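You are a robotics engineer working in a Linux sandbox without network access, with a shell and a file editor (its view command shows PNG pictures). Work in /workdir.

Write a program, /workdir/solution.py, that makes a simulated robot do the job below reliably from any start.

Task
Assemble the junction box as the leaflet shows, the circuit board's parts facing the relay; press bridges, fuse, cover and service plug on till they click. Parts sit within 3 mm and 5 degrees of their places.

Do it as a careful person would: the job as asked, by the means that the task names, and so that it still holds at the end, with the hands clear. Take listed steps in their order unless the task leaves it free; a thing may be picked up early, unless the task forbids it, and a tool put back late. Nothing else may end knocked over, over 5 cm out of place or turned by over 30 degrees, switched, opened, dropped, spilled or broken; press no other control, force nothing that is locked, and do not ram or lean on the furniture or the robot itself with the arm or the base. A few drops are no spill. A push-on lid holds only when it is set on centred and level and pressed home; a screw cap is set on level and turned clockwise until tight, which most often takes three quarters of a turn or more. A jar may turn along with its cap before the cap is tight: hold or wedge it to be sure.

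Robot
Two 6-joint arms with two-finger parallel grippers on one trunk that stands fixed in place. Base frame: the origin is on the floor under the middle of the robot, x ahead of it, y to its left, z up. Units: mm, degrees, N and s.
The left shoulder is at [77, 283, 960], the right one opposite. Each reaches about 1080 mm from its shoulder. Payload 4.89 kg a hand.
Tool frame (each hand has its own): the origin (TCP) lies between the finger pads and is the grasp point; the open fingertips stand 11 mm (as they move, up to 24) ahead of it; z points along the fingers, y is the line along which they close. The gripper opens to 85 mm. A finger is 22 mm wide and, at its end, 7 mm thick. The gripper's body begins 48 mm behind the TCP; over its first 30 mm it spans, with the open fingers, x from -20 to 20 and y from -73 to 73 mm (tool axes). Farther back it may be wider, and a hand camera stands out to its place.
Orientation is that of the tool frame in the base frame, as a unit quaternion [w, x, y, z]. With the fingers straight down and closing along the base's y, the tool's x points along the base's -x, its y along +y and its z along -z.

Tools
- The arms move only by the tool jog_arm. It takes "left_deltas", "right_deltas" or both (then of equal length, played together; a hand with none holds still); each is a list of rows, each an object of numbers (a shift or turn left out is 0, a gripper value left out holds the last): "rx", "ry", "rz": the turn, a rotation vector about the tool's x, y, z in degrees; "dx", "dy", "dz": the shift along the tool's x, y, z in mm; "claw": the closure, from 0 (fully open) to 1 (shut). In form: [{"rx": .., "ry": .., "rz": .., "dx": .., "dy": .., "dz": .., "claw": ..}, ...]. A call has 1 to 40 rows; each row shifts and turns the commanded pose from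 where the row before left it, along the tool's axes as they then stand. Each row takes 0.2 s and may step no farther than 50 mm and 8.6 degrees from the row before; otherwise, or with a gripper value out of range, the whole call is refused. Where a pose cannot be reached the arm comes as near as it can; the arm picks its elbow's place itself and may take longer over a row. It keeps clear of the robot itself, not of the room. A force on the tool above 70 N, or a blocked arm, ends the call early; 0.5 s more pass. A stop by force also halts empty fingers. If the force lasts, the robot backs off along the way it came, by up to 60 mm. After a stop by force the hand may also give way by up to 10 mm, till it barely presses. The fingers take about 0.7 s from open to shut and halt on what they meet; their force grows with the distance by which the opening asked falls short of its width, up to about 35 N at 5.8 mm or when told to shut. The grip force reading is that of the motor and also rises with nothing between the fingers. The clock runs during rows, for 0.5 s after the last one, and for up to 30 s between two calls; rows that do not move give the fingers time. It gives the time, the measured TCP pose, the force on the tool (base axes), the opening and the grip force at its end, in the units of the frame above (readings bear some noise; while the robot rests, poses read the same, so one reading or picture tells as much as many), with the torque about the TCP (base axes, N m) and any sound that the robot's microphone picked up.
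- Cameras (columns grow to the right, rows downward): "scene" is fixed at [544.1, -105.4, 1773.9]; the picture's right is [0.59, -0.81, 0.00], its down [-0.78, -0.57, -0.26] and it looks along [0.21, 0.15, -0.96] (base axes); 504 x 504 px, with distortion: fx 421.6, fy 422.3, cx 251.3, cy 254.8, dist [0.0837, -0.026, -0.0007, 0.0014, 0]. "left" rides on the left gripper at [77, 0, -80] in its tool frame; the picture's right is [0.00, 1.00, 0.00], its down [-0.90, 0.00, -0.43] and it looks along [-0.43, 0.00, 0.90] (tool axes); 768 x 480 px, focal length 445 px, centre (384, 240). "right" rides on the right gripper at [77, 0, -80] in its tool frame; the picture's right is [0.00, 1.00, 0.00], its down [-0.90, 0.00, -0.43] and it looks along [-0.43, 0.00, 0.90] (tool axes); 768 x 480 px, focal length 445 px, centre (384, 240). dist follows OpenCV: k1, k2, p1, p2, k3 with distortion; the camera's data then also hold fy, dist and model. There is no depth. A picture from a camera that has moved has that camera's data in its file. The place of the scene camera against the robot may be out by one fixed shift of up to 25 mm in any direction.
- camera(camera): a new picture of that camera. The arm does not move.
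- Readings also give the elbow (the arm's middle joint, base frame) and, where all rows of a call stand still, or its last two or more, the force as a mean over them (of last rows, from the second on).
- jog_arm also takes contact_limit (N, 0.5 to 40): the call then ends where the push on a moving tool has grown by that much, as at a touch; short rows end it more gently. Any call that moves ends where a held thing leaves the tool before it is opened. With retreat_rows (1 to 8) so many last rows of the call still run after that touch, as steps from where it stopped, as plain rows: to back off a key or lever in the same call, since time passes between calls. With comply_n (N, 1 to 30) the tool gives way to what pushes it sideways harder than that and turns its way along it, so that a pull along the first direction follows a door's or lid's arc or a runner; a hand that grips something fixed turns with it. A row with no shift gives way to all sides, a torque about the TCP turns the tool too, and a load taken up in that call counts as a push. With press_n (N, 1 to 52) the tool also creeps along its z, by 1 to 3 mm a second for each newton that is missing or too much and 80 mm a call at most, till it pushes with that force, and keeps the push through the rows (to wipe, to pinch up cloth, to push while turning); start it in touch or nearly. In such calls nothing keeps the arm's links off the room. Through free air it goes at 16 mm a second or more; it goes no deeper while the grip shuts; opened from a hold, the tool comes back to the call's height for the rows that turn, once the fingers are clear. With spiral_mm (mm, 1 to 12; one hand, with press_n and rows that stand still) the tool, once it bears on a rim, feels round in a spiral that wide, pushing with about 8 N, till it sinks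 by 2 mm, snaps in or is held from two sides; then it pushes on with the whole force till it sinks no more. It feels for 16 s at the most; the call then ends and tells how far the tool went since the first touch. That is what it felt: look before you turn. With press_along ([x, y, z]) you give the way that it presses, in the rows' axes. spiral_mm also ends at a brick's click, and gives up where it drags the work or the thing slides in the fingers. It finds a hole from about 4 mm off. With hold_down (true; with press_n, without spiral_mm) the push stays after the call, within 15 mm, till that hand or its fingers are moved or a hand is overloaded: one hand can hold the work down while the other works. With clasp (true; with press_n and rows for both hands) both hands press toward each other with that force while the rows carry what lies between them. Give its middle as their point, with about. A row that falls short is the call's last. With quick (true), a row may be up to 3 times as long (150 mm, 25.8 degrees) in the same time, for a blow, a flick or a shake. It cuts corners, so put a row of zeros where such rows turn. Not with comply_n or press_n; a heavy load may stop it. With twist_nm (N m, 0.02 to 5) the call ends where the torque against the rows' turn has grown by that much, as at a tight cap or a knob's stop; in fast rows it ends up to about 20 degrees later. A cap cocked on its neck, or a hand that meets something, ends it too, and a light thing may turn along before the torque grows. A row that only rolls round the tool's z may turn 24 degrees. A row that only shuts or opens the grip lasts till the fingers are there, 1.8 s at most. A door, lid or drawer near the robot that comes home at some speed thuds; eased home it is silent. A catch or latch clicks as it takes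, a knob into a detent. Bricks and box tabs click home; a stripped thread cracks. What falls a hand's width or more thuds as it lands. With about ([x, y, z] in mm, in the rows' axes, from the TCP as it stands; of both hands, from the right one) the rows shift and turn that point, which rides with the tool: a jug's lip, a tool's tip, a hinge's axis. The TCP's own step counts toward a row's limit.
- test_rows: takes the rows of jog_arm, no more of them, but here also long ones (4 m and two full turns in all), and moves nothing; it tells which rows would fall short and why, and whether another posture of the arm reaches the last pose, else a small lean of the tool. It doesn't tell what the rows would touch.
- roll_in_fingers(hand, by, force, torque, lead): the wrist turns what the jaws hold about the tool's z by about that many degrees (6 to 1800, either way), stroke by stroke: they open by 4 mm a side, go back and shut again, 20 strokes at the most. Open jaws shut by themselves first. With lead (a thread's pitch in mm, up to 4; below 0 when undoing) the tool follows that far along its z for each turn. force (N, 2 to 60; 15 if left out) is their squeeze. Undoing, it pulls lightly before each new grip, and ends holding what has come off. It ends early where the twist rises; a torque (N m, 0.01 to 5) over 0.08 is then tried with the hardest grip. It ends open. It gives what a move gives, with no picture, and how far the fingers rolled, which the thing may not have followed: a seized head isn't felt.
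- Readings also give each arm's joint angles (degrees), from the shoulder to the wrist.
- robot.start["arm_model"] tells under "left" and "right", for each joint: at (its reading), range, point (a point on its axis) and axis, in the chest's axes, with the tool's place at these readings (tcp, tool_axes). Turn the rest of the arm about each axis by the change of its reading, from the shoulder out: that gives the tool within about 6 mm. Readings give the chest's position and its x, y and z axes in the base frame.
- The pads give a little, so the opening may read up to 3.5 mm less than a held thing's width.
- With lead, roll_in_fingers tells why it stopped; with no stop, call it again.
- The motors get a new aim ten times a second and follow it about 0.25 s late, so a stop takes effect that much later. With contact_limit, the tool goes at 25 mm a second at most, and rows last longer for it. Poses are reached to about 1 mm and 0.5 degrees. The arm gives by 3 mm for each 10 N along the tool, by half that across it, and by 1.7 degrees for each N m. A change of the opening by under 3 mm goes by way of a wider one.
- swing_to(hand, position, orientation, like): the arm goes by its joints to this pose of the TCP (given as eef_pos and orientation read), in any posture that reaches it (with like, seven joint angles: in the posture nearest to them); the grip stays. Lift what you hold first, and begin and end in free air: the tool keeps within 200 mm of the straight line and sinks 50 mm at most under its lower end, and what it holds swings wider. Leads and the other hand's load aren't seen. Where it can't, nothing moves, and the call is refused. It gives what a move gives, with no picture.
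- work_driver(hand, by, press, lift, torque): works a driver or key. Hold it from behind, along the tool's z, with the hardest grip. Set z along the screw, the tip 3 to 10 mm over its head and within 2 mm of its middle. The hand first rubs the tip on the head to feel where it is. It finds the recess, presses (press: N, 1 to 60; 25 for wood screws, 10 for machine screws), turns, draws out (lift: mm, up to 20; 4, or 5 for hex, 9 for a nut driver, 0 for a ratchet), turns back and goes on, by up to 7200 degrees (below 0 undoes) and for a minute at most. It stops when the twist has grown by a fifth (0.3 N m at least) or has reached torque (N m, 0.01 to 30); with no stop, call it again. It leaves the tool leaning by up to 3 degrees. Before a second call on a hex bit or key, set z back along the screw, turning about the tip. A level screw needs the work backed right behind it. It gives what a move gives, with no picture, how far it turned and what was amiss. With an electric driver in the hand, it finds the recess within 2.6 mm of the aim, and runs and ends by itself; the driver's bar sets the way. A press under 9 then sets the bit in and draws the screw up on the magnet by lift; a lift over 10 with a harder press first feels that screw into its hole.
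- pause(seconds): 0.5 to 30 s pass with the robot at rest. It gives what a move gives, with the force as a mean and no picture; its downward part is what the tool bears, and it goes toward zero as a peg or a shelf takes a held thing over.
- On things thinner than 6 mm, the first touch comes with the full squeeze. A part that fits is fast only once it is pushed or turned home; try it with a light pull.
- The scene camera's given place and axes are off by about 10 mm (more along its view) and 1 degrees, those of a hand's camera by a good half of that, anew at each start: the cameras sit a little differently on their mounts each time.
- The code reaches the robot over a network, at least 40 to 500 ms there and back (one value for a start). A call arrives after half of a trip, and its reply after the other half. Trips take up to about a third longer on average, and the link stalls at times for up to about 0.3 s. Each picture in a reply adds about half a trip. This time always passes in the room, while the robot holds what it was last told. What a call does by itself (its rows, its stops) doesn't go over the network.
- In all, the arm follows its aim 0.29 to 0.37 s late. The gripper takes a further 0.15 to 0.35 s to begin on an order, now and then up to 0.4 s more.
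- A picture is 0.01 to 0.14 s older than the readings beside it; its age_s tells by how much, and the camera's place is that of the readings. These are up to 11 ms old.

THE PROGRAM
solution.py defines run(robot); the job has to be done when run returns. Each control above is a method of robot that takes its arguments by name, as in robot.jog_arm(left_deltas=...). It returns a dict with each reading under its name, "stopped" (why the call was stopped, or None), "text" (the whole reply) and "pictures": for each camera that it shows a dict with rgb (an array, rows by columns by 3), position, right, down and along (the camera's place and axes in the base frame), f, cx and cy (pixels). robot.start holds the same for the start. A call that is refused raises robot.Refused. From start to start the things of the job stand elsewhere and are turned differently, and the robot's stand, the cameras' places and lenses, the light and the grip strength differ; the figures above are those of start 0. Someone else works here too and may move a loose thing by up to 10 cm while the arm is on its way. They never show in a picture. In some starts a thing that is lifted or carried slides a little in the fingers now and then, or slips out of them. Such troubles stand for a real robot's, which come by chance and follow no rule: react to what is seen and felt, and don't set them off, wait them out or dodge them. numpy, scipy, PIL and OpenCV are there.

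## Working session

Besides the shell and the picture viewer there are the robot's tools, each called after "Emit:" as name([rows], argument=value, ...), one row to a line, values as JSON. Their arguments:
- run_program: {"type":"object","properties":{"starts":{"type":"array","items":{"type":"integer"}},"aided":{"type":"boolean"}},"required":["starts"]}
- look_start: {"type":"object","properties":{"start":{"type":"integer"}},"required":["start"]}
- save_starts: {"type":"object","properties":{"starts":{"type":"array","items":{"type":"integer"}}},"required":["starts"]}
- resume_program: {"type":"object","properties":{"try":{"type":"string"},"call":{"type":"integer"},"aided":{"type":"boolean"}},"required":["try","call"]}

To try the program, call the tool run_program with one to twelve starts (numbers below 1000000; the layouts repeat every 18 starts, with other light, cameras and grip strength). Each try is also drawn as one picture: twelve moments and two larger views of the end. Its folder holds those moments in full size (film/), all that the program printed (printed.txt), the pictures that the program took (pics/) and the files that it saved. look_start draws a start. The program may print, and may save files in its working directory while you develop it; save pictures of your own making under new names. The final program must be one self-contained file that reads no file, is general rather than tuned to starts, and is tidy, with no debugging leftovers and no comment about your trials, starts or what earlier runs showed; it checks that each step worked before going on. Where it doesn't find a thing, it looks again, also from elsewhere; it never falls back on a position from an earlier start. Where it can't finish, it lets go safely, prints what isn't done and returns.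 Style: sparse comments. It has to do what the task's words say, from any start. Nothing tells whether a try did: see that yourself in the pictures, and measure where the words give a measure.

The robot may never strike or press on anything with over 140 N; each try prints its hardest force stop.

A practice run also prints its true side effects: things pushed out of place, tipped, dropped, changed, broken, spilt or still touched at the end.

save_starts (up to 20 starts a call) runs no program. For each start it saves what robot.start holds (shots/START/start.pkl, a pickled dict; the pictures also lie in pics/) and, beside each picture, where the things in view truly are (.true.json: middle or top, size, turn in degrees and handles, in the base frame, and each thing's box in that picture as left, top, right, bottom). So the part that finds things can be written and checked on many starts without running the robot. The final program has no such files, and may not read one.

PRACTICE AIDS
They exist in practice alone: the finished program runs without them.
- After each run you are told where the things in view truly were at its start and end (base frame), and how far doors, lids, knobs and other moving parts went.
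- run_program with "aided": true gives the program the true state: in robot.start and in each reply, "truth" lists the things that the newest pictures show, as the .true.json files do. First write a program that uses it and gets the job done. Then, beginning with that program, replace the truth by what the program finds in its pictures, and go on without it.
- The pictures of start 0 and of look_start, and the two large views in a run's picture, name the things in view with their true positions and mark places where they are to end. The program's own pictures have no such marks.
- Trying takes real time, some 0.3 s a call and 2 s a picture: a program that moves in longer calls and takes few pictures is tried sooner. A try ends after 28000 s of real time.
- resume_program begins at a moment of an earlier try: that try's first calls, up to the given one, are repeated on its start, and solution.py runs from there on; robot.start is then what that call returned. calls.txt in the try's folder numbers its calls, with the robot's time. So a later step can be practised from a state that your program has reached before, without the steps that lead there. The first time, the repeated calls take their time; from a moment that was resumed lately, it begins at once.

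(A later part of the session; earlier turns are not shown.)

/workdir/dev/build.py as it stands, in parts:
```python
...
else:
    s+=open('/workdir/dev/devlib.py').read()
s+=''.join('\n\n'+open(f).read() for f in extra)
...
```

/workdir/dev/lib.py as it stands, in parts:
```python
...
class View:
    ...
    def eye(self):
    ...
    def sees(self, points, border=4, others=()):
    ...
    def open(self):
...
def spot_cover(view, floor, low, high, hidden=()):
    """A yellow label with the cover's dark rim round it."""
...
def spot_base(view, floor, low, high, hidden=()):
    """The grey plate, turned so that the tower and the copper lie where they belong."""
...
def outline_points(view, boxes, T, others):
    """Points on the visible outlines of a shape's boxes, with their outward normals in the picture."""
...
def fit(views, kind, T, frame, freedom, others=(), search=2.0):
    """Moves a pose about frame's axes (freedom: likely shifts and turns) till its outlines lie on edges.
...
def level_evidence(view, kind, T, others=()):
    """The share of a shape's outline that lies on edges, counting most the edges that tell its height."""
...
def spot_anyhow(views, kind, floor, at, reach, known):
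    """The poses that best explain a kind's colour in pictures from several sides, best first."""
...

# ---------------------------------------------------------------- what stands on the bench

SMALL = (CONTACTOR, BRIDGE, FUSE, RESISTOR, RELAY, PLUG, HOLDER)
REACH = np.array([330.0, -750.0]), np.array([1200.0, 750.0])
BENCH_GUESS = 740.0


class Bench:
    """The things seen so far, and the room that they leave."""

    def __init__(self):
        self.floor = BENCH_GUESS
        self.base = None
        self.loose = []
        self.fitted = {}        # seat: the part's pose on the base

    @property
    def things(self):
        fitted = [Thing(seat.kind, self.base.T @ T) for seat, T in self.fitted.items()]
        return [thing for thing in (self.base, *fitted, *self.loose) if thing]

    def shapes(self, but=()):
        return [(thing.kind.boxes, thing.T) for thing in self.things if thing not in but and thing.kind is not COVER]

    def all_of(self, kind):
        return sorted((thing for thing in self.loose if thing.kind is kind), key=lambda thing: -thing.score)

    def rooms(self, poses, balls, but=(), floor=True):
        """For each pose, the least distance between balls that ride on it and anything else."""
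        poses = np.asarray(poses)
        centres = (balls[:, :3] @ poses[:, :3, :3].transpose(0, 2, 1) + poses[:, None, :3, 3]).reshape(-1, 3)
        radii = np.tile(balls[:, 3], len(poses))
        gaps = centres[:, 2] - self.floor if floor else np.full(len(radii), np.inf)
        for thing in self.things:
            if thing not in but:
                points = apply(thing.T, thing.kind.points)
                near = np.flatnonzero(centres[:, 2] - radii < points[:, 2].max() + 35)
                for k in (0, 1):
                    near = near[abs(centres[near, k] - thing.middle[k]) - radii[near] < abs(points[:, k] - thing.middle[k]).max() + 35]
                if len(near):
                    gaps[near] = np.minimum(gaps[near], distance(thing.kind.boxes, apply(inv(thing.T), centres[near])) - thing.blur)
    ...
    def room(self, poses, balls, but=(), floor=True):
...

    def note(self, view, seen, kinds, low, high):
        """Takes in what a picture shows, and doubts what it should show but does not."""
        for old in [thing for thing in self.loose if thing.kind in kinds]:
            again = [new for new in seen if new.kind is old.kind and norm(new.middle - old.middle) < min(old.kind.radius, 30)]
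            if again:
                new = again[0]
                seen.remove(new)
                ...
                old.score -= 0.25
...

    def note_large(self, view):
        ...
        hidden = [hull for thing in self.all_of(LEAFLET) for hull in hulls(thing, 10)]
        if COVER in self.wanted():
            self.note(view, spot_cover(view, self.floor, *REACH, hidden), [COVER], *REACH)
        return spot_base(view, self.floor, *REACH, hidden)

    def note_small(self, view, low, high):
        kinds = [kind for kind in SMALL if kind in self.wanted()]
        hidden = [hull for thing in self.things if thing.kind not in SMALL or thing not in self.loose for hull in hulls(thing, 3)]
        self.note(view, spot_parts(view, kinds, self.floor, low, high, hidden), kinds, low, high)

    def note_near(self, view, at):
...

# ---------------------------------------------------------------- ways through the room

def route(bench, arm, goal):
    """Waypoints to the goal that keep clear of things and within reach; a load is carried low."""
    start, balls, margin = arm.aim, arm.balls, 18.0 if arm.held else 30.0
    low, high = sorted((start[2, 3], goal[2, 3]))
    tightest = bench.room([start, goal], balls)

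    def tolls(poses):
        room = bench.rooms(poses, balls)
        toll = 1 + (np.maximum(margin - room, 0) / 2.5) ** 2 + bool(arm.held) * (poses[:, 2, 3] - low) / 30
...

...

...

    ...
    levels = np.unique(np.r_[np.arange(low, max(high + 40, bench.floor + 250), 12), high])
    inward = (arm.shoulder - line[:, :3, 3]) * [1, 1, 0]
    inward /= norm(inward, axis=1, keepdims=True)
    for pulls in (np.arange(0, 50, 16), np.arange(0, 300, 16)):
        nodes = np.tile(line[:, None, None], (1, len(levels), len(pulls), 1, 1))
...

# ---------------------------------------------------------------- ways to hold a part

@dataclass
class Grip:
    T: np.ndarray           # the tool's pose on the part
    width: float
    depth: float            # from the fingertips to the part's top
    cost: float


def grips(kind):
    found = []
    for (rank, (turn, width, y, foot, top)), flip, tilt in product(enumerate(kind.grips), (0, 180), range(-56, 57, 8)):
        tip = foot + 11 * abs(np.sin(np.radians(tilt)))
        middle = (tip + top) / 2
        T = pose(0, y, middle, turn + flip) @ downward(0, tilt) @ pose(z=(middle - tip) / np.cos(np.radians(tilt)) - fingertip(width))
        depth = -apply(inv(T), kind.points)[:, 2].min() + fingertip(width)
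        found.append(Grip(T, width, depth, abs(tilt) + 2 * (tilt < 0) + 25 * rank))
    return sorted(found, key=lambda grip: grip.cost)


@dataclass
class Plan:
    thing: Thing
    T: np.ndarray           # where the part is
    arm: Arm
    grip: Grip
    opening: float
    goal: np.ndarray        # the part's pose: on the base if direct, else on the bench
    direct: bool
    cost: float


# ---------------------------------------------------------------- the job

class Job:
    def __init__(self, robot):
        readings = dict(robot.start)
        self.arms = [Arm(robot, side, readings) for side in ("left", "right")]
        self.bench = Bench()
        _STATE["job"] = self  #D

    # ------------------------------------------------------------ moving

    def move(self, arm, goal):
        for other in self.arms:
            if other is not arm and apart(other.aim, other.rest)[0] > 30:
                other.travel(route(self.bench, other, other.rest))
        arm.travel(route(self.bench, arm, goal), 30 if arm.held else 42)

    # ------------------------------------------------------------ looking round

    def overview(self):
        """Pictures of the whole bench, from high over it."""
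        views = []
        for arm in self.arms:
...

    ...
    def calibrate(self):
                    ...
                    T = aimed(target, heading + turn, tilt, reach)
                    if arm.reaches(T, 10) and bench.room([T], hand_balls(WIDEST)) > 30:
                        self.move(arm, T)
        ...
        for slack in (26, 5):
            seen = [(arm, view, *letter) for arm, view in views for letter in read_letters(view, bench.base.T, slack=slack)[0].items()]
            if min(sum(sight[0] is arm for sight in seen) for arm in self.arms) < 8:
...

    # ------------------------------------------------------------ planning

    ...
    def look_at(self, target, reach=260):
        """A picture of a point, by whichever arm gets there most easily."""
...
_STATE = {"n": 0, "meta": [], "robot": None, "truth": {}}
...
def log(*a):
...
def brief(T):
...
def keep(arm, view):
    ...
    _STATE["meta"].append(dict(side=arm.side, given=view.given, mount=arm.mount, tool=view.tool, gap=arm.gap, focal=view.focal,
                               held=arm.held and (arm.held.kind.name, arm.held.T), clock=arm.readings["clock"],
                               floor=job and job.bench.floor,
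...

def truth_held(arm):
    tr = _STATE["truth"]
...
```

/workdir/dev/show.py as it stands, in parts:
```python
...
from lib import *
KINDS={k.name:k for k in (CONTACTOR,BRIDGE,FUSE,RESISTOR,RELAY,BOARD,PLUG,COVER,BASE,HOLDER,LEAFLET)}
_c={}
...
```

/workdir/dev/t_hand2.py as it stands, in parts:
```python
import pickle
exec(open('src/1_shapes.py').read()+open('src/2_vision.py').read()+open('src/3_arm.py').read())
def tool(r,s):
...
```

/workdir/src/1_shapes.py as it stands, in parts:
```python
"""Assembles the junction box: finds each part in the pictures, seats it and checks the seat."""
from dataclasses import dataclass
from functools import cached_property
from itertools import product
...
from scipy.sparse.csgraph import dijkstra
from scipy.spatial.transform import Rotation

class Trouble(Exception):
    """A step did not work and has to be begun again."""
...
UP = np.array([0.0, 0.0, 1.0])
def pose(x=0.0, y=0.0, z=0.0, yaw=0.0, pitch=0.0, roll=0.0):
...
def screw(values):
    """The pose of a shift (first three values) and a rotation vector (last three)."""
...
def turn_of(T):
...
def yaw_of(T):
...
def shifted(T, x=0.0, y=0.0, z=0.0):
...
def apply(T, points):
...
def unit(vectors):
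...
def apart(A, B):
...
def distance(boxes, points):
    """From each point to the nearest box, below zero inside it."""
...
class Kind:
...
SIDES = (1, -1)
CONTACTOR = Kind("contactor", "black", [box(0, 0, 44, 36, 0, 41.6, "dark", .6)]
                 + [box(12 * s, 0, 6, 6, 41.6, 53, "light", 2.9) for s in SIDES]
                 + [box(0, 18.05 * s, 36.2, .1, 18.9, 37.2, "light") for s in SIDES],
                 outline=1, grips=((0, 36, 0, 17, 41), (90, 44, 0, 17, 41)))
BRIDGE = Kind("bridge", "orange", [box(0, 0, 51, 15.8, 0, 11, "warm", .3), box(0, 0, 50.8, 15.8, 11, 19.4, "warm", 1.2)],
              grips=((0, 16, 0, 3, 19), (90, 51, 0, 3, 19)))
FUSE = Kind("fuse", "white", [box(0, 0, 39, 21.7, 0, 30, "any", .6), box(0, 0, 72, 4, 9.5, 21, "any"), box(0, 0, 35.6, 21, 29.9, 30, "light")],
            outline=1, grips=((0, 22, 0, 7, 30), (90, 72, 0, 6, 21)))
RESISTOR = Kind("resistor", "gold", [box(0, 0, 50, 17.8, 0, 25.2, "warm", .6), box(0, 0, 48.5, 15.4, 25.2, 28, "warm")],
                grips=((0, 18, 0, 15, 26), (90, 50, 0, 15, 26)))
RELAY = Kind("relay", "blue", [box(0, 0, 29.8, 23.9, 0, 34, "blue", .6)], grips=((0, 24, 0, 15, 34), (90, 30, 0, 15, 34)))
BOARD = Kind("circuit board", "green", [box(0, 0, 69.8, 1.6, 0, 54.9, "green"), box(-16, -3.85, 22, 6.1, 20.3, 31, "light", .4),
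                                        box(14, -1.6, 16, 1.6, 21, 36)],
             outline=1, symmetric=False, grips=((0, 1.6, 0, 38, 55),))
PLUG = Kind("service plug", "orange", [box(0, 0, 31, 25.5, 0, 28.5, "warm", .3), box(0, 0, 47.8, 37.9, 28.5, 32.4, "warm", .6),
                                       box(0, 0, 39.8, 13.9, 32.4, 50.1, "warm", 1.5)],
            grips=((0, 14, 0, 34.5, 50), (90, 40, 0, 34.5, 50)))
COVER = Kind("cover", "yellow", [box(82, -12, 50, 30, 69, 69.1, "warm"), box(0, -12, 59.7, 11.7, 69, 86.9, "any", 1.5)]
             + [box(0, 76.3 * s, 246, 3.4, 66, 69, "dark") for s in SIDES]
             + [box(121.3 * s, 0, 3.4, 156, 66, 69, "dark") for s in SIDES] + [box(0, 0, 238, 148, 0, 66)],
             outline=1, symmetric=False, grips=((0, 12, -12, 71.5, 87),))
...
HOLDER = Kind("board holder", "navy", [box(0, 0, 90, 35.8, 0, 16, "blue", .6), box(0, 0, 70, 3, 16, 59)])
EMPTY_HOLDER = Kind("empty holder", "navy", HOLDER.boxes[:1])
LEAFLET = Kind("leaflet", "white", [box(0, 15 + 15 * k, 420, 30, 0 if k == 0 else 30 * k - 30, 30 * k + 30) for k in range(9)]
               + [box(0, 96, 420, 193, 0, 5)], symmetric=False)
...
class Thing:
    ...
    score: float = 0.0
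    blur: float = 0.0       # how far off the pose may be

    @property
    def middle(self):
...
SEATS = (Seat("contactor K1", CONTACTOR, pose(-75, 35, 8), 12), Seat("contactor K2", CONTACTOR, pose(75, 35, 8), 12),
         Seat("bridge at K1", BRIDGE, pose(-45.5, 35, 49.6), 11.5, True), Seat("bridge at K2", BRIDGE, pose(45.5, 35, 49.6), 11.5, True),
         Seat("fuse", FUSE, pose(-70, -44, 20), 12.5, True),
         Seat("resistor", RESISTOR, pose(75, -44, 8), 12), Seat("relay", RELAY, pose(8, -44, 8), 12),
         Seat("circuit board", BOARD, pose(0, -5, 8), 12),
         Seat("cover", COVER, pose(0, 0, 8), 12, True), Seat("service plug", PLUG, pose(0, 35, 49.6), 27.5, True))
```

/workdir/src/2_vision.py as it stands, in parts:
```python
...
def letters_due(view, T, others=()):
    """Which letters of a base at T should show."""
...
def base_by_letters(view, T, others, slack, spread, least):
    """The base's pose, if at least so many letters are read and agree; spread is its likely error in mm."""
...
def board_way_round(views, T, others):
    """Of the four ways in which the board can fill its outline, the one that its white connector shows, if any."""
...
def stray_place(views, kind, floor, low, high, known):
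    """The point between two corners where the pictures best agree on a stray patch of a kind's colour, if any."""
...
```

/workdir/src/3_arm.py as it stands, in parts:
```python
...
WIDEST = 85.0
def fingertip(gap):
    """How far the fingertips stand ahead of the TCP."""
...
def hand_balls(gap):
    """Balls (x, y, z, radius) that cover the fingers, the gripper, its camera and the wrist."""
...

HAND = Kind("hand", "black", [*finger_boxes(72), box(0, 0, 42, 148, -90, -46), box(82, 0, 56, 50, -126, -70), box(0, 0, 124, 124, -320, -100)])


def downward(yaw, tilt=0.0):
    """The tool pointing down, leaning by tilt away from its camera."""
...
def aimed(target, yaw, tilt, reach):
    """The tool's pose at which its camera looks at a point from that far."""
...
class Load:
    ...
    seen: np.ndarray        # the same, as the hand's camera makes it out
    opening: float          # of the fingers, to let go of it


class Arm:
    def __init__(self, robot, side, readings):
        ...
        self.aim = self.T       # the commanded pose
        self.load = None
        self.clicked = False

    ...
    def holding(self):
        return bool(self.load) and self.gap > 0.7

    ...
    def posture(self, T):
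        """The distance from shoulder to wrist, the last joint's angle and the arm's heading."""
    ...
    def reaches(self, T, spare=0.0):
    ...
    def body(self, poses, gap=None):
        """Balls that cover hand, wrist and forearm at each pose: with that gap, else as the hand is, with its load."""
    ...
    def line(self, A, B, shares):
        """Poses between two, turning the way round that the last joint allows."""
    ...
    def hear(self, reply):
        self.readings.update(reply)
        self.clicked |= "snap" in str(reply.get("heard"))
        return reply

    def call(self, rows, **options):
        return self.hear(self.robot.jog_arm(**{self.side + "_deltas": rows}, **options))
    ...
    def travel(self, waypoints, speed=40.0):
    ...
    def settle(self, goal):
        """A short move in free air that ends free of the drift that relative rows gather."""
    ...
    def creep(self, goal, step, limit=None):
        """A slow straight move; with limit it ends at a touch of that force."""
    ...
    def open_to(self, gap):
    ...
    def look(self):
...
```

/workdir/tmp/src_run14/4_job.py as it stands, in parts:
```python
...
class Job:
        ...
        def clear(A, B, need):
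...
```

```bash
cd /workdir; printf 'runs\nshots\ntmp\npics\nstart0\n__pycache__\ndev/lib.py\n' > .gitignore; rm src/4_job.py
python3 - <<'E'
old=open('tmp/old_job.py').read()
def part(a,b): return old[old.index(a):old.index(b)]
notes=part('    def note(self, view','# ---------------------------------------------------------------- ways through')
notes=notes.replace("for old in [thing for thing in self.loose if thing.kind in kinds]:","for old in [thing for thing in self.loose if thing.kind in kinds and self.stands(thing)]:")
notes=notes.replace("if thing.kind not in SMALL or thing not in self.loose for hull","if thing.kind not in SMALL or not self.stands(thing) for hull")
notes=notes.replace('''        if COVER in self.wanted():
            self.note(view, spot_cover(view, self.floor, at - 320''','''        if COVER in self.wanted() and all(map(self.stands, self.all_of(COVER))):
            self.note(view, spot_cover(view, self.floor, at - 320''')
rt=part('# ---------------------------------------------------------------- ways through','# ---------------------------------------------------------------- ways to hold')
rt=rt.replace("start, balls, margin = arm.aim, arm.balls, 18.0 if arm.held else 30.0","start, margin = arm.aim, 18.0 if arm.load else 30.0")
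rt=rt.replace("bench.room([start, goal], balls)","bench.rooms(arm, [start, goal]).min()").replace("bench.rooms(poses, balls)","bench.rooms(arm, poses)").replace("arm.held","arm.load")
rt=rt.replace('''    inward = (arm.shoulder - line[:, :3, 3]) * [1, 1, 0]
    inward /= norm(inward, axis=1, keepdims=True)
''','''    inward = unit((arm.shoulder - line[:, :3, 3]) * [1, 1, 0])
''')
open('src/4_plan.py','w').write('''

# ---------------------------------------------------------------- what stands on the bench

SMALL = (CONTACTOR, BRIDGE, FUSE, RESISTOR, RELAY, PLUG, HOLDER)
REACH = np.array([330.0, -750.0]), np.array([1200.0, 750.0])
BENCH_GUESS = 740.0


def between(balls, others):
    """The room between each of many balls and a set of others."""
    return (cdist(balls[:, :3], others[:, :3]) - others[:, 3]).min(1) - balls[:, 3]


class Bench:
    """The things seen so far, and the room that they leave."""

    def __init__(self):
        self.floor = BENCH_GUESS
        self.base = None
        self.loose = []
        self.fitted = {}        # seat: the Thing in it
        self.board_is_out = False

    @property
    def things(self):
        return [thing for thing in (self.base, *self.fitted.values(), *self.loose) if thing]

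    def move_base(self, T):
        for thing in self.fitted.values():
            thing.T = T @ inv(self.base.T) @ thing.T
        self.base.T = T

    def shapes(self, but=()):
        """What can hide other things; the cover is clear."""
        return [(thing.kind.boxes, thing.T) for thing in self.things if thing not in but and thing.kind is not COVER]

    def all_of(self, kind):
        return sorted((thing for thing in self.loose if thing.kind is kind), key=lambda thing: -thing.score)

    def stands(self, thing):
        return thing.T[2, 2] > 0.9999 and abs(thing.T[2, 3] - self.floor) < 1

    def gaps(self, balls, but=()):
        """The room between each ball and the things, as far as that is small."""
        centres, radii = balls[:, :3], balls[:, 3]
        gaps = np.full(len(balls), np.inf)
        for thing in self.things:
            if thing not in but:
                points = apply(thing.T, thing.kind.points)
                near = np.flatnonzero(centres[:, 2] - radii < points[:, 2].max() + 35)
                for k in (0, 1):
                    near = near[abs(centres[near, k] - thing.middle[k]) - radii[near] < abs(points[:, k] - thing.middle[k]).max() + 35]
                if len(near):
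                    gaps[near] = np.minimum(gaps[near], distance(thing.kind.boxes, apply(inv(thing.T), centres[near])) - thing.blur)
        return gaps - radii

    def rooms(self, arm, poses, gap=None, but=()):
        """For each pose of an arm, the least room between it and anything else."""
        balls = arm.body(poses, gap).reshape(-1, 4)
        gaps = np.minimum(self.gaps(balls, but), balls[:, 2] - balls[:, 3] - self.floor)
        if arm.partner.load:
            gaps = np.minimum(gaps, between(balls, arm.partner.body([arm.partner.aim], arm.partner.gap)[0]))
        return gaps.reshape(len(poses), -1).min(1)

    def wanted(self):
        """The kinds that still have to be somewhere on the bench, once for each part."""
        return [HOLDER if seat.kind is BOARD and not self.board_is_out else seat.kind for seat in SEATS if seat not in self.fitted]

'''+notes+rt+'''# ---------------------------------------------------------------- ways to hold a part

@dataclass(eq=False)
class Grip:
    T: np.ndarray           # the tool's pose on the part
    width: float
    cost: float
    depth: float            # how far the fingertips pass the part's nearest point
    rest: np.ndarray        # how the part is set down from this grip
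    by_edges: bool          # of a board that lies flat: the fingertips go down to what it lies on


EDGE_DEPTH = 5.0


@cache
def grips(kind):
    found = []

    def add(point, turn, tilt, width, past, cost, by_edges=False):
        for yaw in (turn, turn + 180):
            T = pose(*point, yaw) @ downward(0, tilt) @ pose(z=past - fingertip(width))
            rest = np.eye(4)
            if abs(tilt) >= 90:
                rest = pose(pitch=90 * np.sign(tilt)) @ pose(yaw=-yaw) @ pose(*-kind.middle)
                rest = shifted(rest, z=-apply(rest, kind.points)[:, 2].min())
            found.append(Grip(T, width, cost, fingertip(width) - apply(inv(T), kind.points)[:, 2].min(), rest, by_edges))

    for (rank, (turn, width, y, foot, top)), tilt in product(enumerate(kind.grips), range(-56, 57, 8)):
        tip = foot + 11 * abs(np.sin(np.radians(tilt)))
        add((0, y, (tip + top) / 2), turn, tilt, width, (top - tip) / 2 / np.cos(np.radians(tilt)), abs(tilt) + 2 * (tilt < 0) + 25 * rank)
    if kind is BOARD:
        for tilt in (90, -90):
            add((0, 0, kind.middle[2]), 90, tilt, kind.size[0], EDGE_DEPTH, 100, True)
    elif kind is not COVER:
        # Across its middle, for a part that lies on its side or on its head.
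        for axis, tilt, side, past in product((0, 1), (45, 57, 135, 147), SIDES, (7, 3, 0, -2.5)):
            add(kind.middle, 90 - 90 * axis, side * tilt, kind.size[axis], past, 60 + tilt / 3 - 3 * past)
    return sorted(found, key=lambda grip: grip.cost)


@dataclass
class Plan:
    thing: Thing
    arm: Arm
    grip: Grip
    opening: float
    cost: float
    seated: np.ndarray = None       # the part's pose on the base, if it goes straight there
    staged: np.ndarray = None       # else its pose on the bench; with neither it goes to the other hand


def takes(bench, arm, grip, T, thing=None):
    """The opening with which the arm can take a part at T or let go of it there, if any."""
    tool = T @ grip.T
    if tool[2, 2] < -0.5 and arm.reaches(tool, 2) and arm.reaches(shifted(tool, z=25)):
        poses = [tool @ pose(z=-back - grip.by_edges * (EDGE_DEPTH + 4)) for back in (0, 10, 25, 45, 70)]
        if bench.rooms(arm, poses[:1], grip.width, [thing])[0] > 2:
            for play in (18, 12, 7):
                if bench.rooms(arm, poses, min(grip.width + play, WIDEST), [thing]).min() > 2:
                    return min(grip.width + play, WIDEST)
    return None


def direct_plans(bench, arms, thing, T, seat, most):
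    """Ways to take a part at T and seat it, with grips that cost at most so much."""
    for arm, grip in product(arms, grips(seat.kind)):
        if grip.cost <= most and (opening := takes(bench, arm, grip, T, thing)):
            for goal in [seat.T @ pose(yaw=turn) for turn in ((0, 180) if seat.kind.symmetric else (0,))]:
                if takes(bench, arm, grip, bench.base.T @ goal, thing):
                    stretch, roll, _ = arm.posture(np.array([T, bench.base.T @ goal]) @ grip.T)
                    strain = np.maximum(stretch - 700, 0).sum() / 15 + (abs(roll).sum() + np.ptp(roll)) / 60 + (grip.width + 18 - opening) / 2
                    yield Plan(thing, arm, grip, opening, grip.cost + strain, seated=goal)


def free_places(bench, arm, grip, thing):
    """Poses on the bench at which the arm can set a part down, the handiest first."""
    places = np.array([[x, y, bench.floor + 20] for x, y in product(range(480, 841, 40), range(-440, 441, 40))])
    places = places[bench.gaps(np.pad(places, ((0, 0), (0, 1)), constant_values=thing.kind.radius), [thing]) > 29]
    for place in sorted(places, key=lambda place: norm(place - thing.middle) + 0.7 * norm(place - bench.base.middle))[:60]:
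        goals = [pose(*place[:2], bench.floor, yaw_of(thing.T) + turn) @ grip.rest for turn in range(0, 360, 45)]
        yield from (goal for goal in sorted(goals, key=lambda goal: apart(goal, thing.T)[1]) if takes(bench, arm, grip, goal, thing))


def make_plan(bench, arms, thing, seat):
    """Straight to the seat if an arm can do that, else by way of the bench or of the other hand."""
    plans = list(direct_plans(bench, arms, thing, thing.T, seat, 50 if seat.kind in (BOARD, COVER) else 18))
    if plans:
        return min(plans, key=lambda plan: plan.cost)
    picks = [Plan(thing, arm, grip, opening, grip.cost + 50) for grip, arm in product(grips(thing.kind), arms)
             if (opening := takes(bench, arm, grip, thing.T, thing))]
    if seat.kind is BOARD:
        return min((plan for plan in picks if plan.grip.by_edges), default=None,
                   key=lambda plan: norm(plan.arm.shoulder - thing.middle) + 200 * ((inv(plan.grip.T)[0, 2]) > 0))
    for plan in picks[:8]:
        for plan.staged in free_places(bench, plan.arm, plan.grip, thing):
            if plan.staged[2, 2] < 0.9 or any(then.cost < 12 for then in direct_plans(bench, arms, thing, plan.staged, seat, 0)):
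                return plan
    return None


def meeting(bench, giver, seat):
    """A pose at which a hand can offer the board to the other one, low and near."""
    held, options = giver.load.T, []
    for x, y, tilt, turn, spin in product(range(520, 801, 70), range(-280, 281, 70), (60, 75), (0, 30, 60, -30), (0, 12, -12)):
        heading = giver.posture(pose(x, y, bench.floor) @ downward(0))[2]
        tool = downward(heading - turn * giver.outward, tilt) @ pose(yaw=spin + 180 * (held[0, 2] > 0))
        for z in (85, 115, 150):
            T = shifted(tool, *[x, y, bench.floor + z] - apply(tool @ held, BOARD.middle))
            options.append((apart(T, giver.aim)[0] + abs(y) + 3 * z + 3 * abs(spin) + tilt + 2 * abs(turn - 30), T))
    tools = np.array([T for _, T in sorted(options, key=lambda option: option[0])])
    tools = tools[giver.reaches(tools, 4) & giver.reaches(tools @ pose(z=-50))]
    for tool in tools[np.minimum(bench.rooms(giver, tools), bench.rooms(giver, tools @ pose(z=-50))) > 16]:
        offered = giver.body([tool], giver.gap)[0]
        for plan in direct_plans(bench, [giver.partner], None, tool @ held, seat, 18):
            taking = giver.partner.body([tool @ held @ plan.grip.T @ pose(z=-back) for back in (0, 60)], plan.opening)
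            if between(taking.reshape(-1, 4), offered).min() > 15:
                return tool
    raise Trouble("there is no place for the hands to meet")
''')

survey=part('    def overview(self):','    # ------------------------------------------------------------ planning')
survey=survey.replace("bench.room([T], hand_balls(WIDEST)) > 30","bench.rooms(arm, [T], WIDEST)[0] > 30").replace("slack=slack)[0].items()","slack=slack).items()")
open('src/5_job.py','w').write('''

# ---------------------------------------------------------------- the job

class Job:
    def __init__(self, robot):
        readings = dict(robot.start)
        self.arms = left, right = [Arm(robot, side, readings) for side in ("left", "right")]
        left.partner, right.partner = right, left
        self.bench = Bench()
        self.missing = []       # (kind, where it was last known to be)
        self.plan = None
        _STATE["job"] = self  #D

    def move(self, arm, goal):
        if not arm.partner.load and apart(arm.partner.aim, arm.partner.rest)[0] > 30:
            arm.partner.travel(route(self.bench, arm.partner, arm.partner.rest))
        arm.travel(route(self.bench, arm, goal), 30 if arm.load else 42)

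    # ------------------------------------------------------------ looking round

'''+survey+'''    def look_at(self, target, reach, merit, arms=None):
        """A picture of a point, from where it has the most merit and is easy to take."""
        options = []
        for arm in arms or self.arms:
            heading = arm.posture(shifted(downward(0), *target))[2]
            for turn, tilt in product(range(-160, 161, 40), (0, 15, -15)):
                T = aimed(target, heading + turn, tilt, reach)
                if arm.reaches(T, 15) and self.bench.rooms(arm, [T], None if arm.load else WIDEST)[0] > 25:
                    effort = abs(turn) / 400 + abs(tilt) / 100 + sum(apart(arm.aim, T)) / 1500
                    options.append((merit(arm.view(T)) - effort, arm, T))
        if not options:
            raise Trouble("there is no place to look from")
        _, arm, T = max(options, key=lambda option: option[0])
        self.move(arm, T)
        if not arm.load and arm.gap < WIDEST - 5:
            arm.open_to(WIDEST)
        return arm.look()

    def look_round(self, target, reach, count, arms=None):
        views = []

        def merit(view):
            return min([norm(view.eye - old.eye) / 100 for old in views] + [2.5]) + 2 * view.sees(target[None], others=self.bench.shapes())[0]

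        for _ in range(count):
            views.append(self.look_at(target, reach, merit, arms))
        return views

    def hiding_base(self, view):
        loads = [(arm.load.kind.boxes, view.tool @ arm.load.T) for arm in self.arms if arm.load and arm.load.kind is not COVER]
        return self.bench.shapes([self.bench.base]) + loads

    def find_base(self, part=None, unlike=()):
        """Reads the base's pose anew; gives the picture, which also shows the part."""
        bench, views = self.bench, list(unlike)

        def merit(view):
            shown = len(outline_points(view, part.kind.boxes, part.T, bench.shapes([part]))[0]) if part else 0
            letters = len(letters_due(view, bench.base.T, self.hiding_base(view)))
            return (0, 0, 3, 3.4, 3.5, 3.5)[letters] + np.sqrt(shown) / 2 + min([norm(view.eye - old.eye) / 70 for old in views] + [2])

        for reach in (240, 260, 340, 400):
            views.append(view := self.look_at(apply(bench.base.T, [0, 0, 25]), reach, merit, [arm for arm in self.arms if arm.load]))
            others = self.hiding_base(view)
            T = base_by_letters(view, bench.base.T, others, 5, 5, 2)
            if T is None:
                guesses = [base.T @ pose(yaw=turn) for base in spot_base(view, bench.floor, *REACH) for turn in (0, 180)]
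                found = [T for guess in [bench.base.T, *guesses] if (T := base_by_letters(view, guess, others, 15, 15, 2)) is not None]
                T = base_by_letters(view, found[0], others, 5, 5, 2) if found else None
            log("   base", None if T is None else brief(inv(bench.base.T) @ T), len(letters_due(view, bench.base.T, others)))  #D
            if T is not None:
                bench.move_base(T)
                return view
        raise Trouble("the base was not found again")

    # ------------------------------------------------------------ finding a part

    def search(self, kind, near):
        """Looks for a part in any pose: round a place, and then all over the bench."""
        bench = self.bench
        for wide in (False, True):
            if wide:
                views = [view for _, view in self.overview()]
                centre = stray_place(views, kind, bench.floor, *REACH, bench.things)
                near = bench.base.middle[:2] if centre is None else centre[:2]
            for reach, span in ((300, 170), (240, 70)):
                views = self.look_round(np.array([*near, bench.floor + 25]), reach, 3)
                centre = stray_place(views, kind, bench.floor, near - span, near + span, bench.things)
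                if centre is None or norm(centre[:2] - near) < 50:
                    break
                near = centre[:2]
            if centre is not None and (thing := self.make_out(views, kind, centre)):
                return self.take_in(thing)
        raise Trouble(f"no {kind.name} was found")

    def make_out(self, views, kind, centre):
        bench, at = self.bench, centre[:2]
        for thing in bench.loose:
            if bench.stands(thing) and thing.kind is not LEAFLET and norm(thing.middle - centre) < thing.kind.radius + 80:
                T, share = fit(views, thing.kind, thing.T, thing.T, [4, 4, 0, 0, 0, 3], bench.shapes([thing]))
                thing.T = T if share > 0.55 else thing.T
        standing = spot_cover(views[0], bench.floor, at - 200, at + 200) if kind is COVER else []
        guesses = [thing.T for thing in standing] + [bench.base.T @ seat.T for seat in SEATS if seat.kind is kind and seat not in bench.fitted
                                                     and norm(apply(bench.base.T @ seat.T, kind.middle) - centre) < kind.radius]
        thing = spot_anyhow(views, kind, bench.floor, centre, bench.things, guesses)
        log("   made out", thing and (thing.middle, brief(thing.T), thing.score), truth_of(kind))  #D
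        if not thing or thing.score < 0.45:
            return None
        if kind is BOARD and (turned := board_way_round(views, thing.T, bench.shapes())) is not None:
            thing.T = turned
        if thing.T[2, 2] > 0.997 and abs(thing.T[2, 3] - bench.floor) < 2.5:
            T = pose(*thing.T[:2, 3], bench.floor, yaw_of(thing.T))
            thing.T, _ = fit(views, kind, T, T, [1, 1, 0, 0, 0, 1], bench.shapes())
        thing.views, thing.score = views, 0.9
        return thing

    def take_in(self, thing):
        """A part that was found is loose, unless it sits in its seat."""
        bench = self.bench
        for seat, turn in product(SEATS, (0, 180) if thing.kind.symmetric else (0,)):
            home = bench.base.T @ seat.T @ pose(yaw=turn)
            off = inv(home) @ thing.T
            if seat.kind is thing.kind and seat not in bench.fitted and norm(off[:2, 3]) < 2.5 and norm(turn_of(off)) < 4 \\
                    and off[2, 3] < (seat.entry - 4 if seat.clicks else 2):
                bench.fitted[seat] = Thing(seat.kind, home)
                if seat.clicks:
                    self.press(seat)
                return
        bench.loose.append(thing)

    def find_board(self):
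        """Takes in the board where it stands in its holder."""
        bench = self.bench
        for holder in bench.all_of(HOLDER)[:1]:
            views = self.look_round(holder.middle, 250, 2)
            for view in views:
                bench.note_near(view, holder.middle[:2])
            holder.kind, T = EMPTY_HOLDER, holder.T @ pose(z=4)
            T, share = fit(views, BARE_BOARD, T, T, [3, 1, 0, 3, 0, 2], bench.shapes())
            log("   board", share, brief(T))  #D
            if share > 0.5 and (T := board_way_round(views, T, bench.shapes())) is not None:
                bench.loose.append(Thing(BOARD, T, 0.9, views=views))
            else:
                self.missing.append((BOARD, holder.middle[:2]))
        bench.board_is_out = True
        bench.loose = [thing for thing in bench.loose if thing.kind is not HOLDER]

    def choose(self, seat):
        """The best plan for any of the loose parts that suit the seat."""
        bench = self.bench
        things = bench.all_of(seat.kind)[:bench.wanted().count(seat.kind)]
        plans = [plan for thing in things if (plan := make_plan(bench, self.arms, thing, seat))]
        if not plans:
            for thing in things:
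                self.lose(thing)
            raise Trouble(f"the {seat.kind.name} can't be gripped where it lies")
        return min(plans, key=lambda plan: plan.cost - 1000 * (not bench.stands(plan.thing)))

    def lose(self, thing):
        self.bench.loose = [other for other in self.bench.loose if other is not thing]
        self.missing.append((thing.kind, thing.middle[:2]))

    # ------------------------------------------------------------ picking up

    def measure(self, thing, views):
        """Corrects a part's pose by pictures; the last of them has to show it about where it was."""
        bench, kind = self.bench, thing.kind
        others = bench.shapes([thing])
        for some in (views[-1:], views):
            if bench.stands(thing):
                T, share = fit(some, kind, thing.T, thing.T, [3, 3, 0, 0, 0, 2], others)
            else:
                T, share = fit(some, kind, thing.T, thing.T @ pose(*kind.middle), [1, 1, 1, 1, 1, 1], others)
            log("   measured", brief(T), "share", share, "moved", brief(inv(thing.T) @ T))  #D
            if share < (0.55 if bench.stands(thing) else 0.3):
                self.lose(thing)
                raise Trouble(f"the {kind.name} is not where it was")
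        thing.T = T

    def pick(self, plan):
        arm, grip, thing, bench = plan.arm, plan.grip, plan.thing, self.bench
        self.plan, near = plan, grip.depth + 12

        def tool(back):
            return thing.T @ grip.T @ pose(z=-back)

        backs = [back for back in ((170, 140, 110, 80) if thing.kind is COVER else (110, 90, 70, 50))
                 if back > near and arm.reaches(tool(back)) and bench.rooms(arm, [tool(back)], WIDEST)[0] > 10]
        if arm.gap < WIDEST - 5:
            arm.open_to(WIDEST)
        self.move(arm, tool(backs[0] if backs else near + 10))
        views = [*thing.views, arm.look()]
        bench.note_near(views[-1], thing.middle[:2])
        self.measure(thing, views)
        arm.open_to(plan.opening)
        arm.settle(tool(near))
        self.measure(thing, [*views, arm.look()])
        if apart(arm.aim, tool(near))[0] > 1:
            arm.settle(tool(near - 2))
        arm.creep(tool(0), *((2, 3) if grip.by_edges else (4, 6)))
        if apart(arm.T, tool(0))[0] > 3 + EDGE_DEPTH * grip.by_edges:
            self.lose(thing)
            raise Trouble(f"the fingers met something on the way to the {thing.kind.name}")
        arm.open_to(0)
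        log("   gap", arm.gap, "force", arm.force, "off", brief(inv(tool(0)) @ arm.T))  #D
        if not max(grip.width - 4, 0.7) < arm.gap < grip.width + 2.5:
            arm.open_to(plan.opening)
            self.lose(thing)
            raise Trouble(f"the {thing.kind.name} was not gripped")

        # The fingers centre the part and square it up.
        view = arm.look()
        off = inv(view.tool) @ thing.T @ grip.T
        held = screw(np.r_[off[:3, 3], turn_of(off)] * [1, 0, 1, 0, 1, 0]) @ inv(grip.T)
        bench.loose = [other for other in bench.loose if other is not thing]
        seen, _ = fit([view], thing.kind, view.tool @ held, view.tool @ pose(z=10), [.8, .5, .8, 0, 1, 0], bench.shapes())
        arm.load = Load(thing.kind, held, inv(view.tool) @ seen, plan.opening, grip.depth)
        if arm.partner.load:
            self.let_go(arm.partner)
        else:
            self.lift(arm, thing)

    def lift(self, arm, thing):
        """Lifts a part clear of its neighbours, and puts it back if it slides."""
        poses = [T for z in range(25, 100, 8) if arm.reaches(T := shifted(arm.aim, z=z))] or [shifted(arm.aim, z=25)]
        reply = arm.creep(poses[np.argmax(self.bench.rooms(arm, poses) > 8)], 4, 12)
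        log("   lifted", reply["stopped"], arm.gap, arm.force)  #D
        if self.follow_slide(arm) > 4 or reply["stopped"]:
            self.lower(arm, thing.T)
            raise Trouble(f"the {thing.kind.name} did not come up as it should")

    def follow_slide(self, arm, view=None):
        """Corrects the load's pose by as much as it has slid down in the fingers; gives that."""
        load = arm.load
        if not arm.holding:
            raise Trouble(f"the {load.kind.name} slipped out")
        view, others = view or arm.look(), self.bench.shapes()
        down = unit(view.tool[:3, 1] * view.tool[2, 1] - UP)
        slides = np.arange(-6, 24, 0.5)
        poses = [shifted(view.tool @ load.seen, *slide * down) for slide in slides]
        scores = np.array([level_evidence(view, load.kind, T, others) for T in poses]) - 0.003 * abs(slides)
        best = scores.argmax()
        log("   hold", slides[best], scores[best], scores[slides == 0], truth_held(arm))  #D
        if abs(slides[best]) < 2 or scores[best] < max(0.3, scores[slides == 0][0] + 0.2):
            return 0.0
        T = poses[best]
        if slides[best] > 8:
            T, _ = fit([view], load.kind, T, view.tool @ pose(z=20), [.7, 0, 1, 0, 2.5, 0], others)
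        change = inv(view.tool) @ T @ inv(load.seen)
        load.T, load.seen = change @ load.T, change @ load.seen
        return slides[best]

    def hand_over(self, giver, seat):
        """Turns a board that was taken flat upright, for the other hand to take by its top."""
        bench, taker = self.bench, giver.partner
        for _ in range(2):
            self.move(giver, meeting(bench, giver, seat))
            own = giver.look()
            board = Thing(BOARD, own.tool @ giver.load.T, 0.9)
            bench.loose.append(board)
            try:
                views = [own, *self.look_round(board.middle, 230, 3, [taker])]
            finally:
                bench.loose.remove(board)
            for freedom in (4, 1.5):
                board.T, share = fit(views, BARE_BOARD, board.T, board.T @ pose(*BOARD.middle), [freedom] * 6)
            log("   offered", share, brief(inv(own.tool @ giver.load.T) @ board.T), truth_of(BOARD))  #D
            board.T, board.views = board_way_round(views, board.T, ()), views
            if share < 0.5 or board.T is None or not giver.holding:
                break
            giver.load.T = giver.load.seen = inv(own.tool) @ board.T
            if plans := list(direct_plans(bench, [taker], board, board.T, seat, 33)):
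                bench.loose.append(board)
                try:
                    self.pick(plan := min(plans, key=lambda plan: plan.cost))
                finally:
                    self.missing, bench.loose = [], [thing for thing in bench.loose if thing is not board]
                return plan
        raise Trouble("the circuit board was not handed over")

    # ------------------------------------------------------------ putting down

    def let_go(self, arm):
        load, arm.load = arm.load, None
        arm.open_to(load.opening)
        arm.creep(arm.aim @ pose(z=-load.depth - 15), 5)

    def lower(self, arm, goal):
        """Lowers the load till it rests, and lets go."""
        thing = Thing(arm.load.kind, goal, 0.9)
        arm.creep(shifted(goal, z=-6) @ inv(arm.load.T), 2, 4)
        log("   set down", brief(inv(goal) @ arm.T @ arm.load.T))  #D
        if arm.holding and self.bench.stands(thing) and apart(arm.T @ arm.load.T, goal)[1] < 3:
            self.bench.loose.append(thing)
        else:
            self.lose(thing)
        self.let_go(arm)

    def set_down(self, arm, goal):
        self.move(arm, shifted(goal, z=20) @ inv(arm.load.T))
        self.follow_slide(arm)
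        self.lower(arm, goal)

    def insert(self, plan, seat):
        arm, load, bench = plan.arm, plan.arm.load, self.bench
        hover = seat.entry + (60 if seat.kind is COVER else 20)

        def tool(height, aside=(0, 0)):
            return shifted(bench.base.T @ pose(*aside) @ plan.seated, z=height) @ inv(load.T)

        def height():
            return (inv(bench.base.T @ plan.seated) @ arm.T @ load.T)[2, 3]

        def state(name, reply):  #D
            log("  ", name, brief(inv(bench.base.T @ plan.seated) @ arm.T @ load.T), arm.force, arm.gap, (reply["stopped"] or "")[15:55], reply.get("heard"))  #D
        for aside in ((0, 0), (0, 0), (0, 1.2), (0, -1.2), (2, 0), (-2, 0)):
            self.move(arm, tool(hover))
            view = arm.look()
            self.follow_slide(arm, view)
            others = self.hiding_base(view)
            T = base_by_letters(view, bench.base.T, others, 5, 0.5, 1)
            log("   hover base", None if T is None else brief(inv(bench.base.T) @ T), len(letters_due(view, bench.base.T, others)))  #D
            if T is not None:
                bench.move_base(T)
            elif len(letters_due(view, bench.base.T, others)):
                self.find_base()
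                self.move(arm, tool(hover))
                self.follow_slide(arm)
            arm.settle(tool(hover if seat.kind is COVER else seat.entry + 9, aside))
            arm.clicked = False
            reply = arm.creep(tool(-3, aside), 1.5, 10)
            state("down", reply)  #D
            if not arm.holding or (height() > 2 and not arm.clicked):
                self.follow_slide(arm)
            if arm.clicked or height() < (seat.entry - 3 if seat.clicks else 2 + 7 * (seat.kind is BOARD)):
                break
            arm.creep(tool(hover, aside), 3)
            self.find_base()
        else:
            raise Trouble(f"the {seat.name} does not go in")
        for limit in (20, 30):
            if seat.clicks and not arm.clicked:
                reply = arm.creep(tool(-16, aside), 1.5, limit)
                state(f"press {limit}", reply)  #D
        bench.fitted[seat] = Thing(seat.kind, bench.base.T @ plan.seated)
        load.opening = min(plan.grip.width + 12, plan.opening)
        self.let_go(arm)
        if seat.clicks and not arm.clicked:
            self.press(seat)

    def press(self, seat):
        """Presses a part home with the shut fingertips."""
        bench, part = self.bench, self.bench.fitted[seat]
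        for grip, arm in product(grips(seat.kind), self.arms):
            if grip.cost < 45 and takes(bench, arm, grip, part.T, part):
                _, _, y, _, top = seat.kind.grips[0]
                tool = part.T @ grip.T
                tool[:3, 3] = apply(part.T, [0, y, top]) - fingertip(0) * tool[:3, 2]
                self.move(arm, shifted(tool, z=seat.entry + 25))
                arm.open_to(0)
                arm.settle(shifted(tool, z=seat.entry + 10))
                arm.clicked = False
                reply = arm.creep(shifted(tool, z=-20), 1.5, 40)
                log("   pressed", brief(inv(tool) @ arm.T), reply["stopped"], arm.clicked)  #D
                arm.creep(shifted(tool, z=seat.entry + 25), 5)
                return

    def inspect(self, seat):
        """A part has to show in its seat, from one side or another."""
        bench, part, views = self.bench, self.bench.fitted[seat], []
        for _ in range(3):
            views.append(self.find_base(part, views))
            T, share = fit(views[-1:], seat.kind, part.T, part.T, [.6, .6, .6, .5, .5, .7], bench.shapes([part]))
            log("   seated", brief(inv(part.T) @ T), share, truth_of(seat.kind, part.middle))  #D
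            if share > 0.4 and apart(part.T, T)[0] < 2.3:
                return
        self.lose(bench.fitted.pop(seat))
        raise Trouble(f"the {seat.name} is not in its seat")

    # ------------------------------------------------------------ the steps

    def free_hands(self):
        """After a mishap: notes what was dropped, backs the empty hands off and sets down what is still held."""
        bench = self.bench
        for arm in sorted(self.arms, key=lambda arm: arm.holding):
            if arm.holding:
                thing = Thing(arm.load.kind, arm.T @ arm.load.T)
                grip = min(grips(thing.kind), key=lambda grip: sum(apart(grip.T, inv(arm.load.T))))
                goal = next(free_places(bench, arm, grip, thing), None)
                if goal is None:
                    self.lower(arm, shifted(thing.T, z=bench.floor - apply(thing.T, thing.kind.points)[:, 2].min()))
                else:
                    self.set_down(arm, goal)
                continue
            if arm.load:
                back = self.plan.thing.middle - arm.T[:3, 3]
                self.missing.append((arm.load.kind, (arm.T[:3, 3] + back * min(0.5, 50 / norm(back)))[:2]))
                arm.load = None
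            if arm.T[2, 3] < bench.floor + 130:
                arm.creep(arm.aim @ pose(z=-50), 6)

    def step(self, seat):
        bench = self.bench
        if seat.kind is BOARD and not bench.board_is_out:
            self.find_board()
        if self.missing or not bench.all_of(seat.kind):
            kind, near = self.missing.pop() if self.missing else (seat.kind, bench.base.middle[:2])
            self.find_base()
            self.search(kind, near)
            return
        plan = self.choose(seat)
        log(seat.name, plan.arm.side, "grip", plan.grip.cost, "direct" if plan.seated is not None else "staged", brief(plan.thing.T))  #D
        self.pick(plan)
        if plan.staged is not None:
            self.set_down(plan.arm, plan.staged)
            return
        self.insert(self.hand_over(plan.arm, seat) if plan.seated is None else plan, seat)
        self.inspect(seat)

    def assemble(self):
        mishaps, upset = Counter(), False
        while seat := next((seat for seat in SEATS if seat not in self.bench.fitted), None):
            try:
                if upset:
                    self.free_hands()
                upset = False
                self.step(seat)
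            except Trouble as trouble:
                print(f"{seat.name}: {trouble}")
                log("TROUBLE", trouble)  #D
                mishaps[seat] += 1
                upset = True
                if mishaps[seat] > 9:
                    raise


def run(robot):
    job = Job(robot)
    try:
        job.survey()
        job.assemble()
    except Trouble as trouble:
        print("GAVE UP", trouble)
    for arm in job.arms:
        job.move(arm, arm.rest)
''')

p='src/1_shapes.py'; s=open(p).read()
s=s.replace("from dataclasses import dataclass\nfrom functools import cached_property","from collections import Counter\nfrom dataclasses import dataclass\nfrom functools import cache, cached_property")
s=s.replace("from scipy.spatial.transform","from scipy.spatial.distance import cdist\nfrom scipy.spatial.transform")
s=s.replace("PLUG = Kind(",'BARE_BOARD = Kind("bare board", "green", BOARD.boxes[:1])\nPLUG = Kind(')
s=s.replace("    blur: float = 0.0       # how far off the pose may be\n","    blur: float = 0.0       # how far off the pose may be\n    views: tuple = ()       # pictures that show it as it lies now\n")
open(p,'w').write(s)
p='src/3_arm.py'; s=open(p).read()
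a=s.index('HAND = Kind('); b=s.index('def downward(')
s=s[:a]+s[b:]
s=s.replace("    opening: float          # of the fingers, to let go of it\n","    opening: float          # of the fingers, to let go of it\n    depth: float            # how far they then have to draw back\n    dropped: bool = False\n")
s=s.replace("return bool(self.load) and self.gap > 0.7","return bool(self.load) and not self.load.dropped and self.gap > 0.7")
s=s.replace('''str(reply.get("heard"))
''','''str(reply.get("heard"))
        if self.load and "left the tool" in str(reply["stopped"]):
            self.load.dropped = True
''')
s=s.replace("        self.load = None\n        self.clicked","        self.partner = None\n        self.load = None\n        self.clicked")
open(p,'w').write(s)

p='dev/devlib.py'; s=open(p).read()
s=s.replace("held=arm.held and (arm.held.kind.name, arm.held.T)","held=arm.load and (arm.load.kind.name, arm.load.T)")
s=s[:s.index('def truth_held')]+'''def _truth(kind):
    tr = _STATE["truth"]
    tr = tr["things"] if isinstance(tr, dict) else tr
    return [t for t in tr if kind.name in t["name"] and "holder" not in t["name"]]


def truth_of(kind, near=None):
    c = _truth(kind)
    if near is not None and c:
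        t = min(c, key=lambda t: norm(near - t["centre"]))
        return f"TRUE {(t['centre'] - near).round(1)} tilt {t['tilt']}"
    return "TRUE " + str([(t["centre"], t["yaw"], t["tilt"]) for t in c])


def truth_held(arm):
    return truth_of(arm.load.kind, apply(arm.view().tool @ arm.load.T, arm.load.kind.middle))
'''
open(p,'w').write(s)
s=open('dev/show.py').read().replace("BASE,HOLDER,LEAFLET)","BASE,HOLDER,EMPTY_HOLDER,LEAFLET)"); open('dev/show.py','w').write(s)
E
python3 dev/build.py lib; python3 -m pyflakes dev/lib.py 2>&1 | head; git add -A >/dev/null; git -c user.name=x -c user.email=x@x commit -qm wip
```

```text
1832 lines
python3.13: No module named pyflakesbash: git: command not found
bash: git: command not found
```

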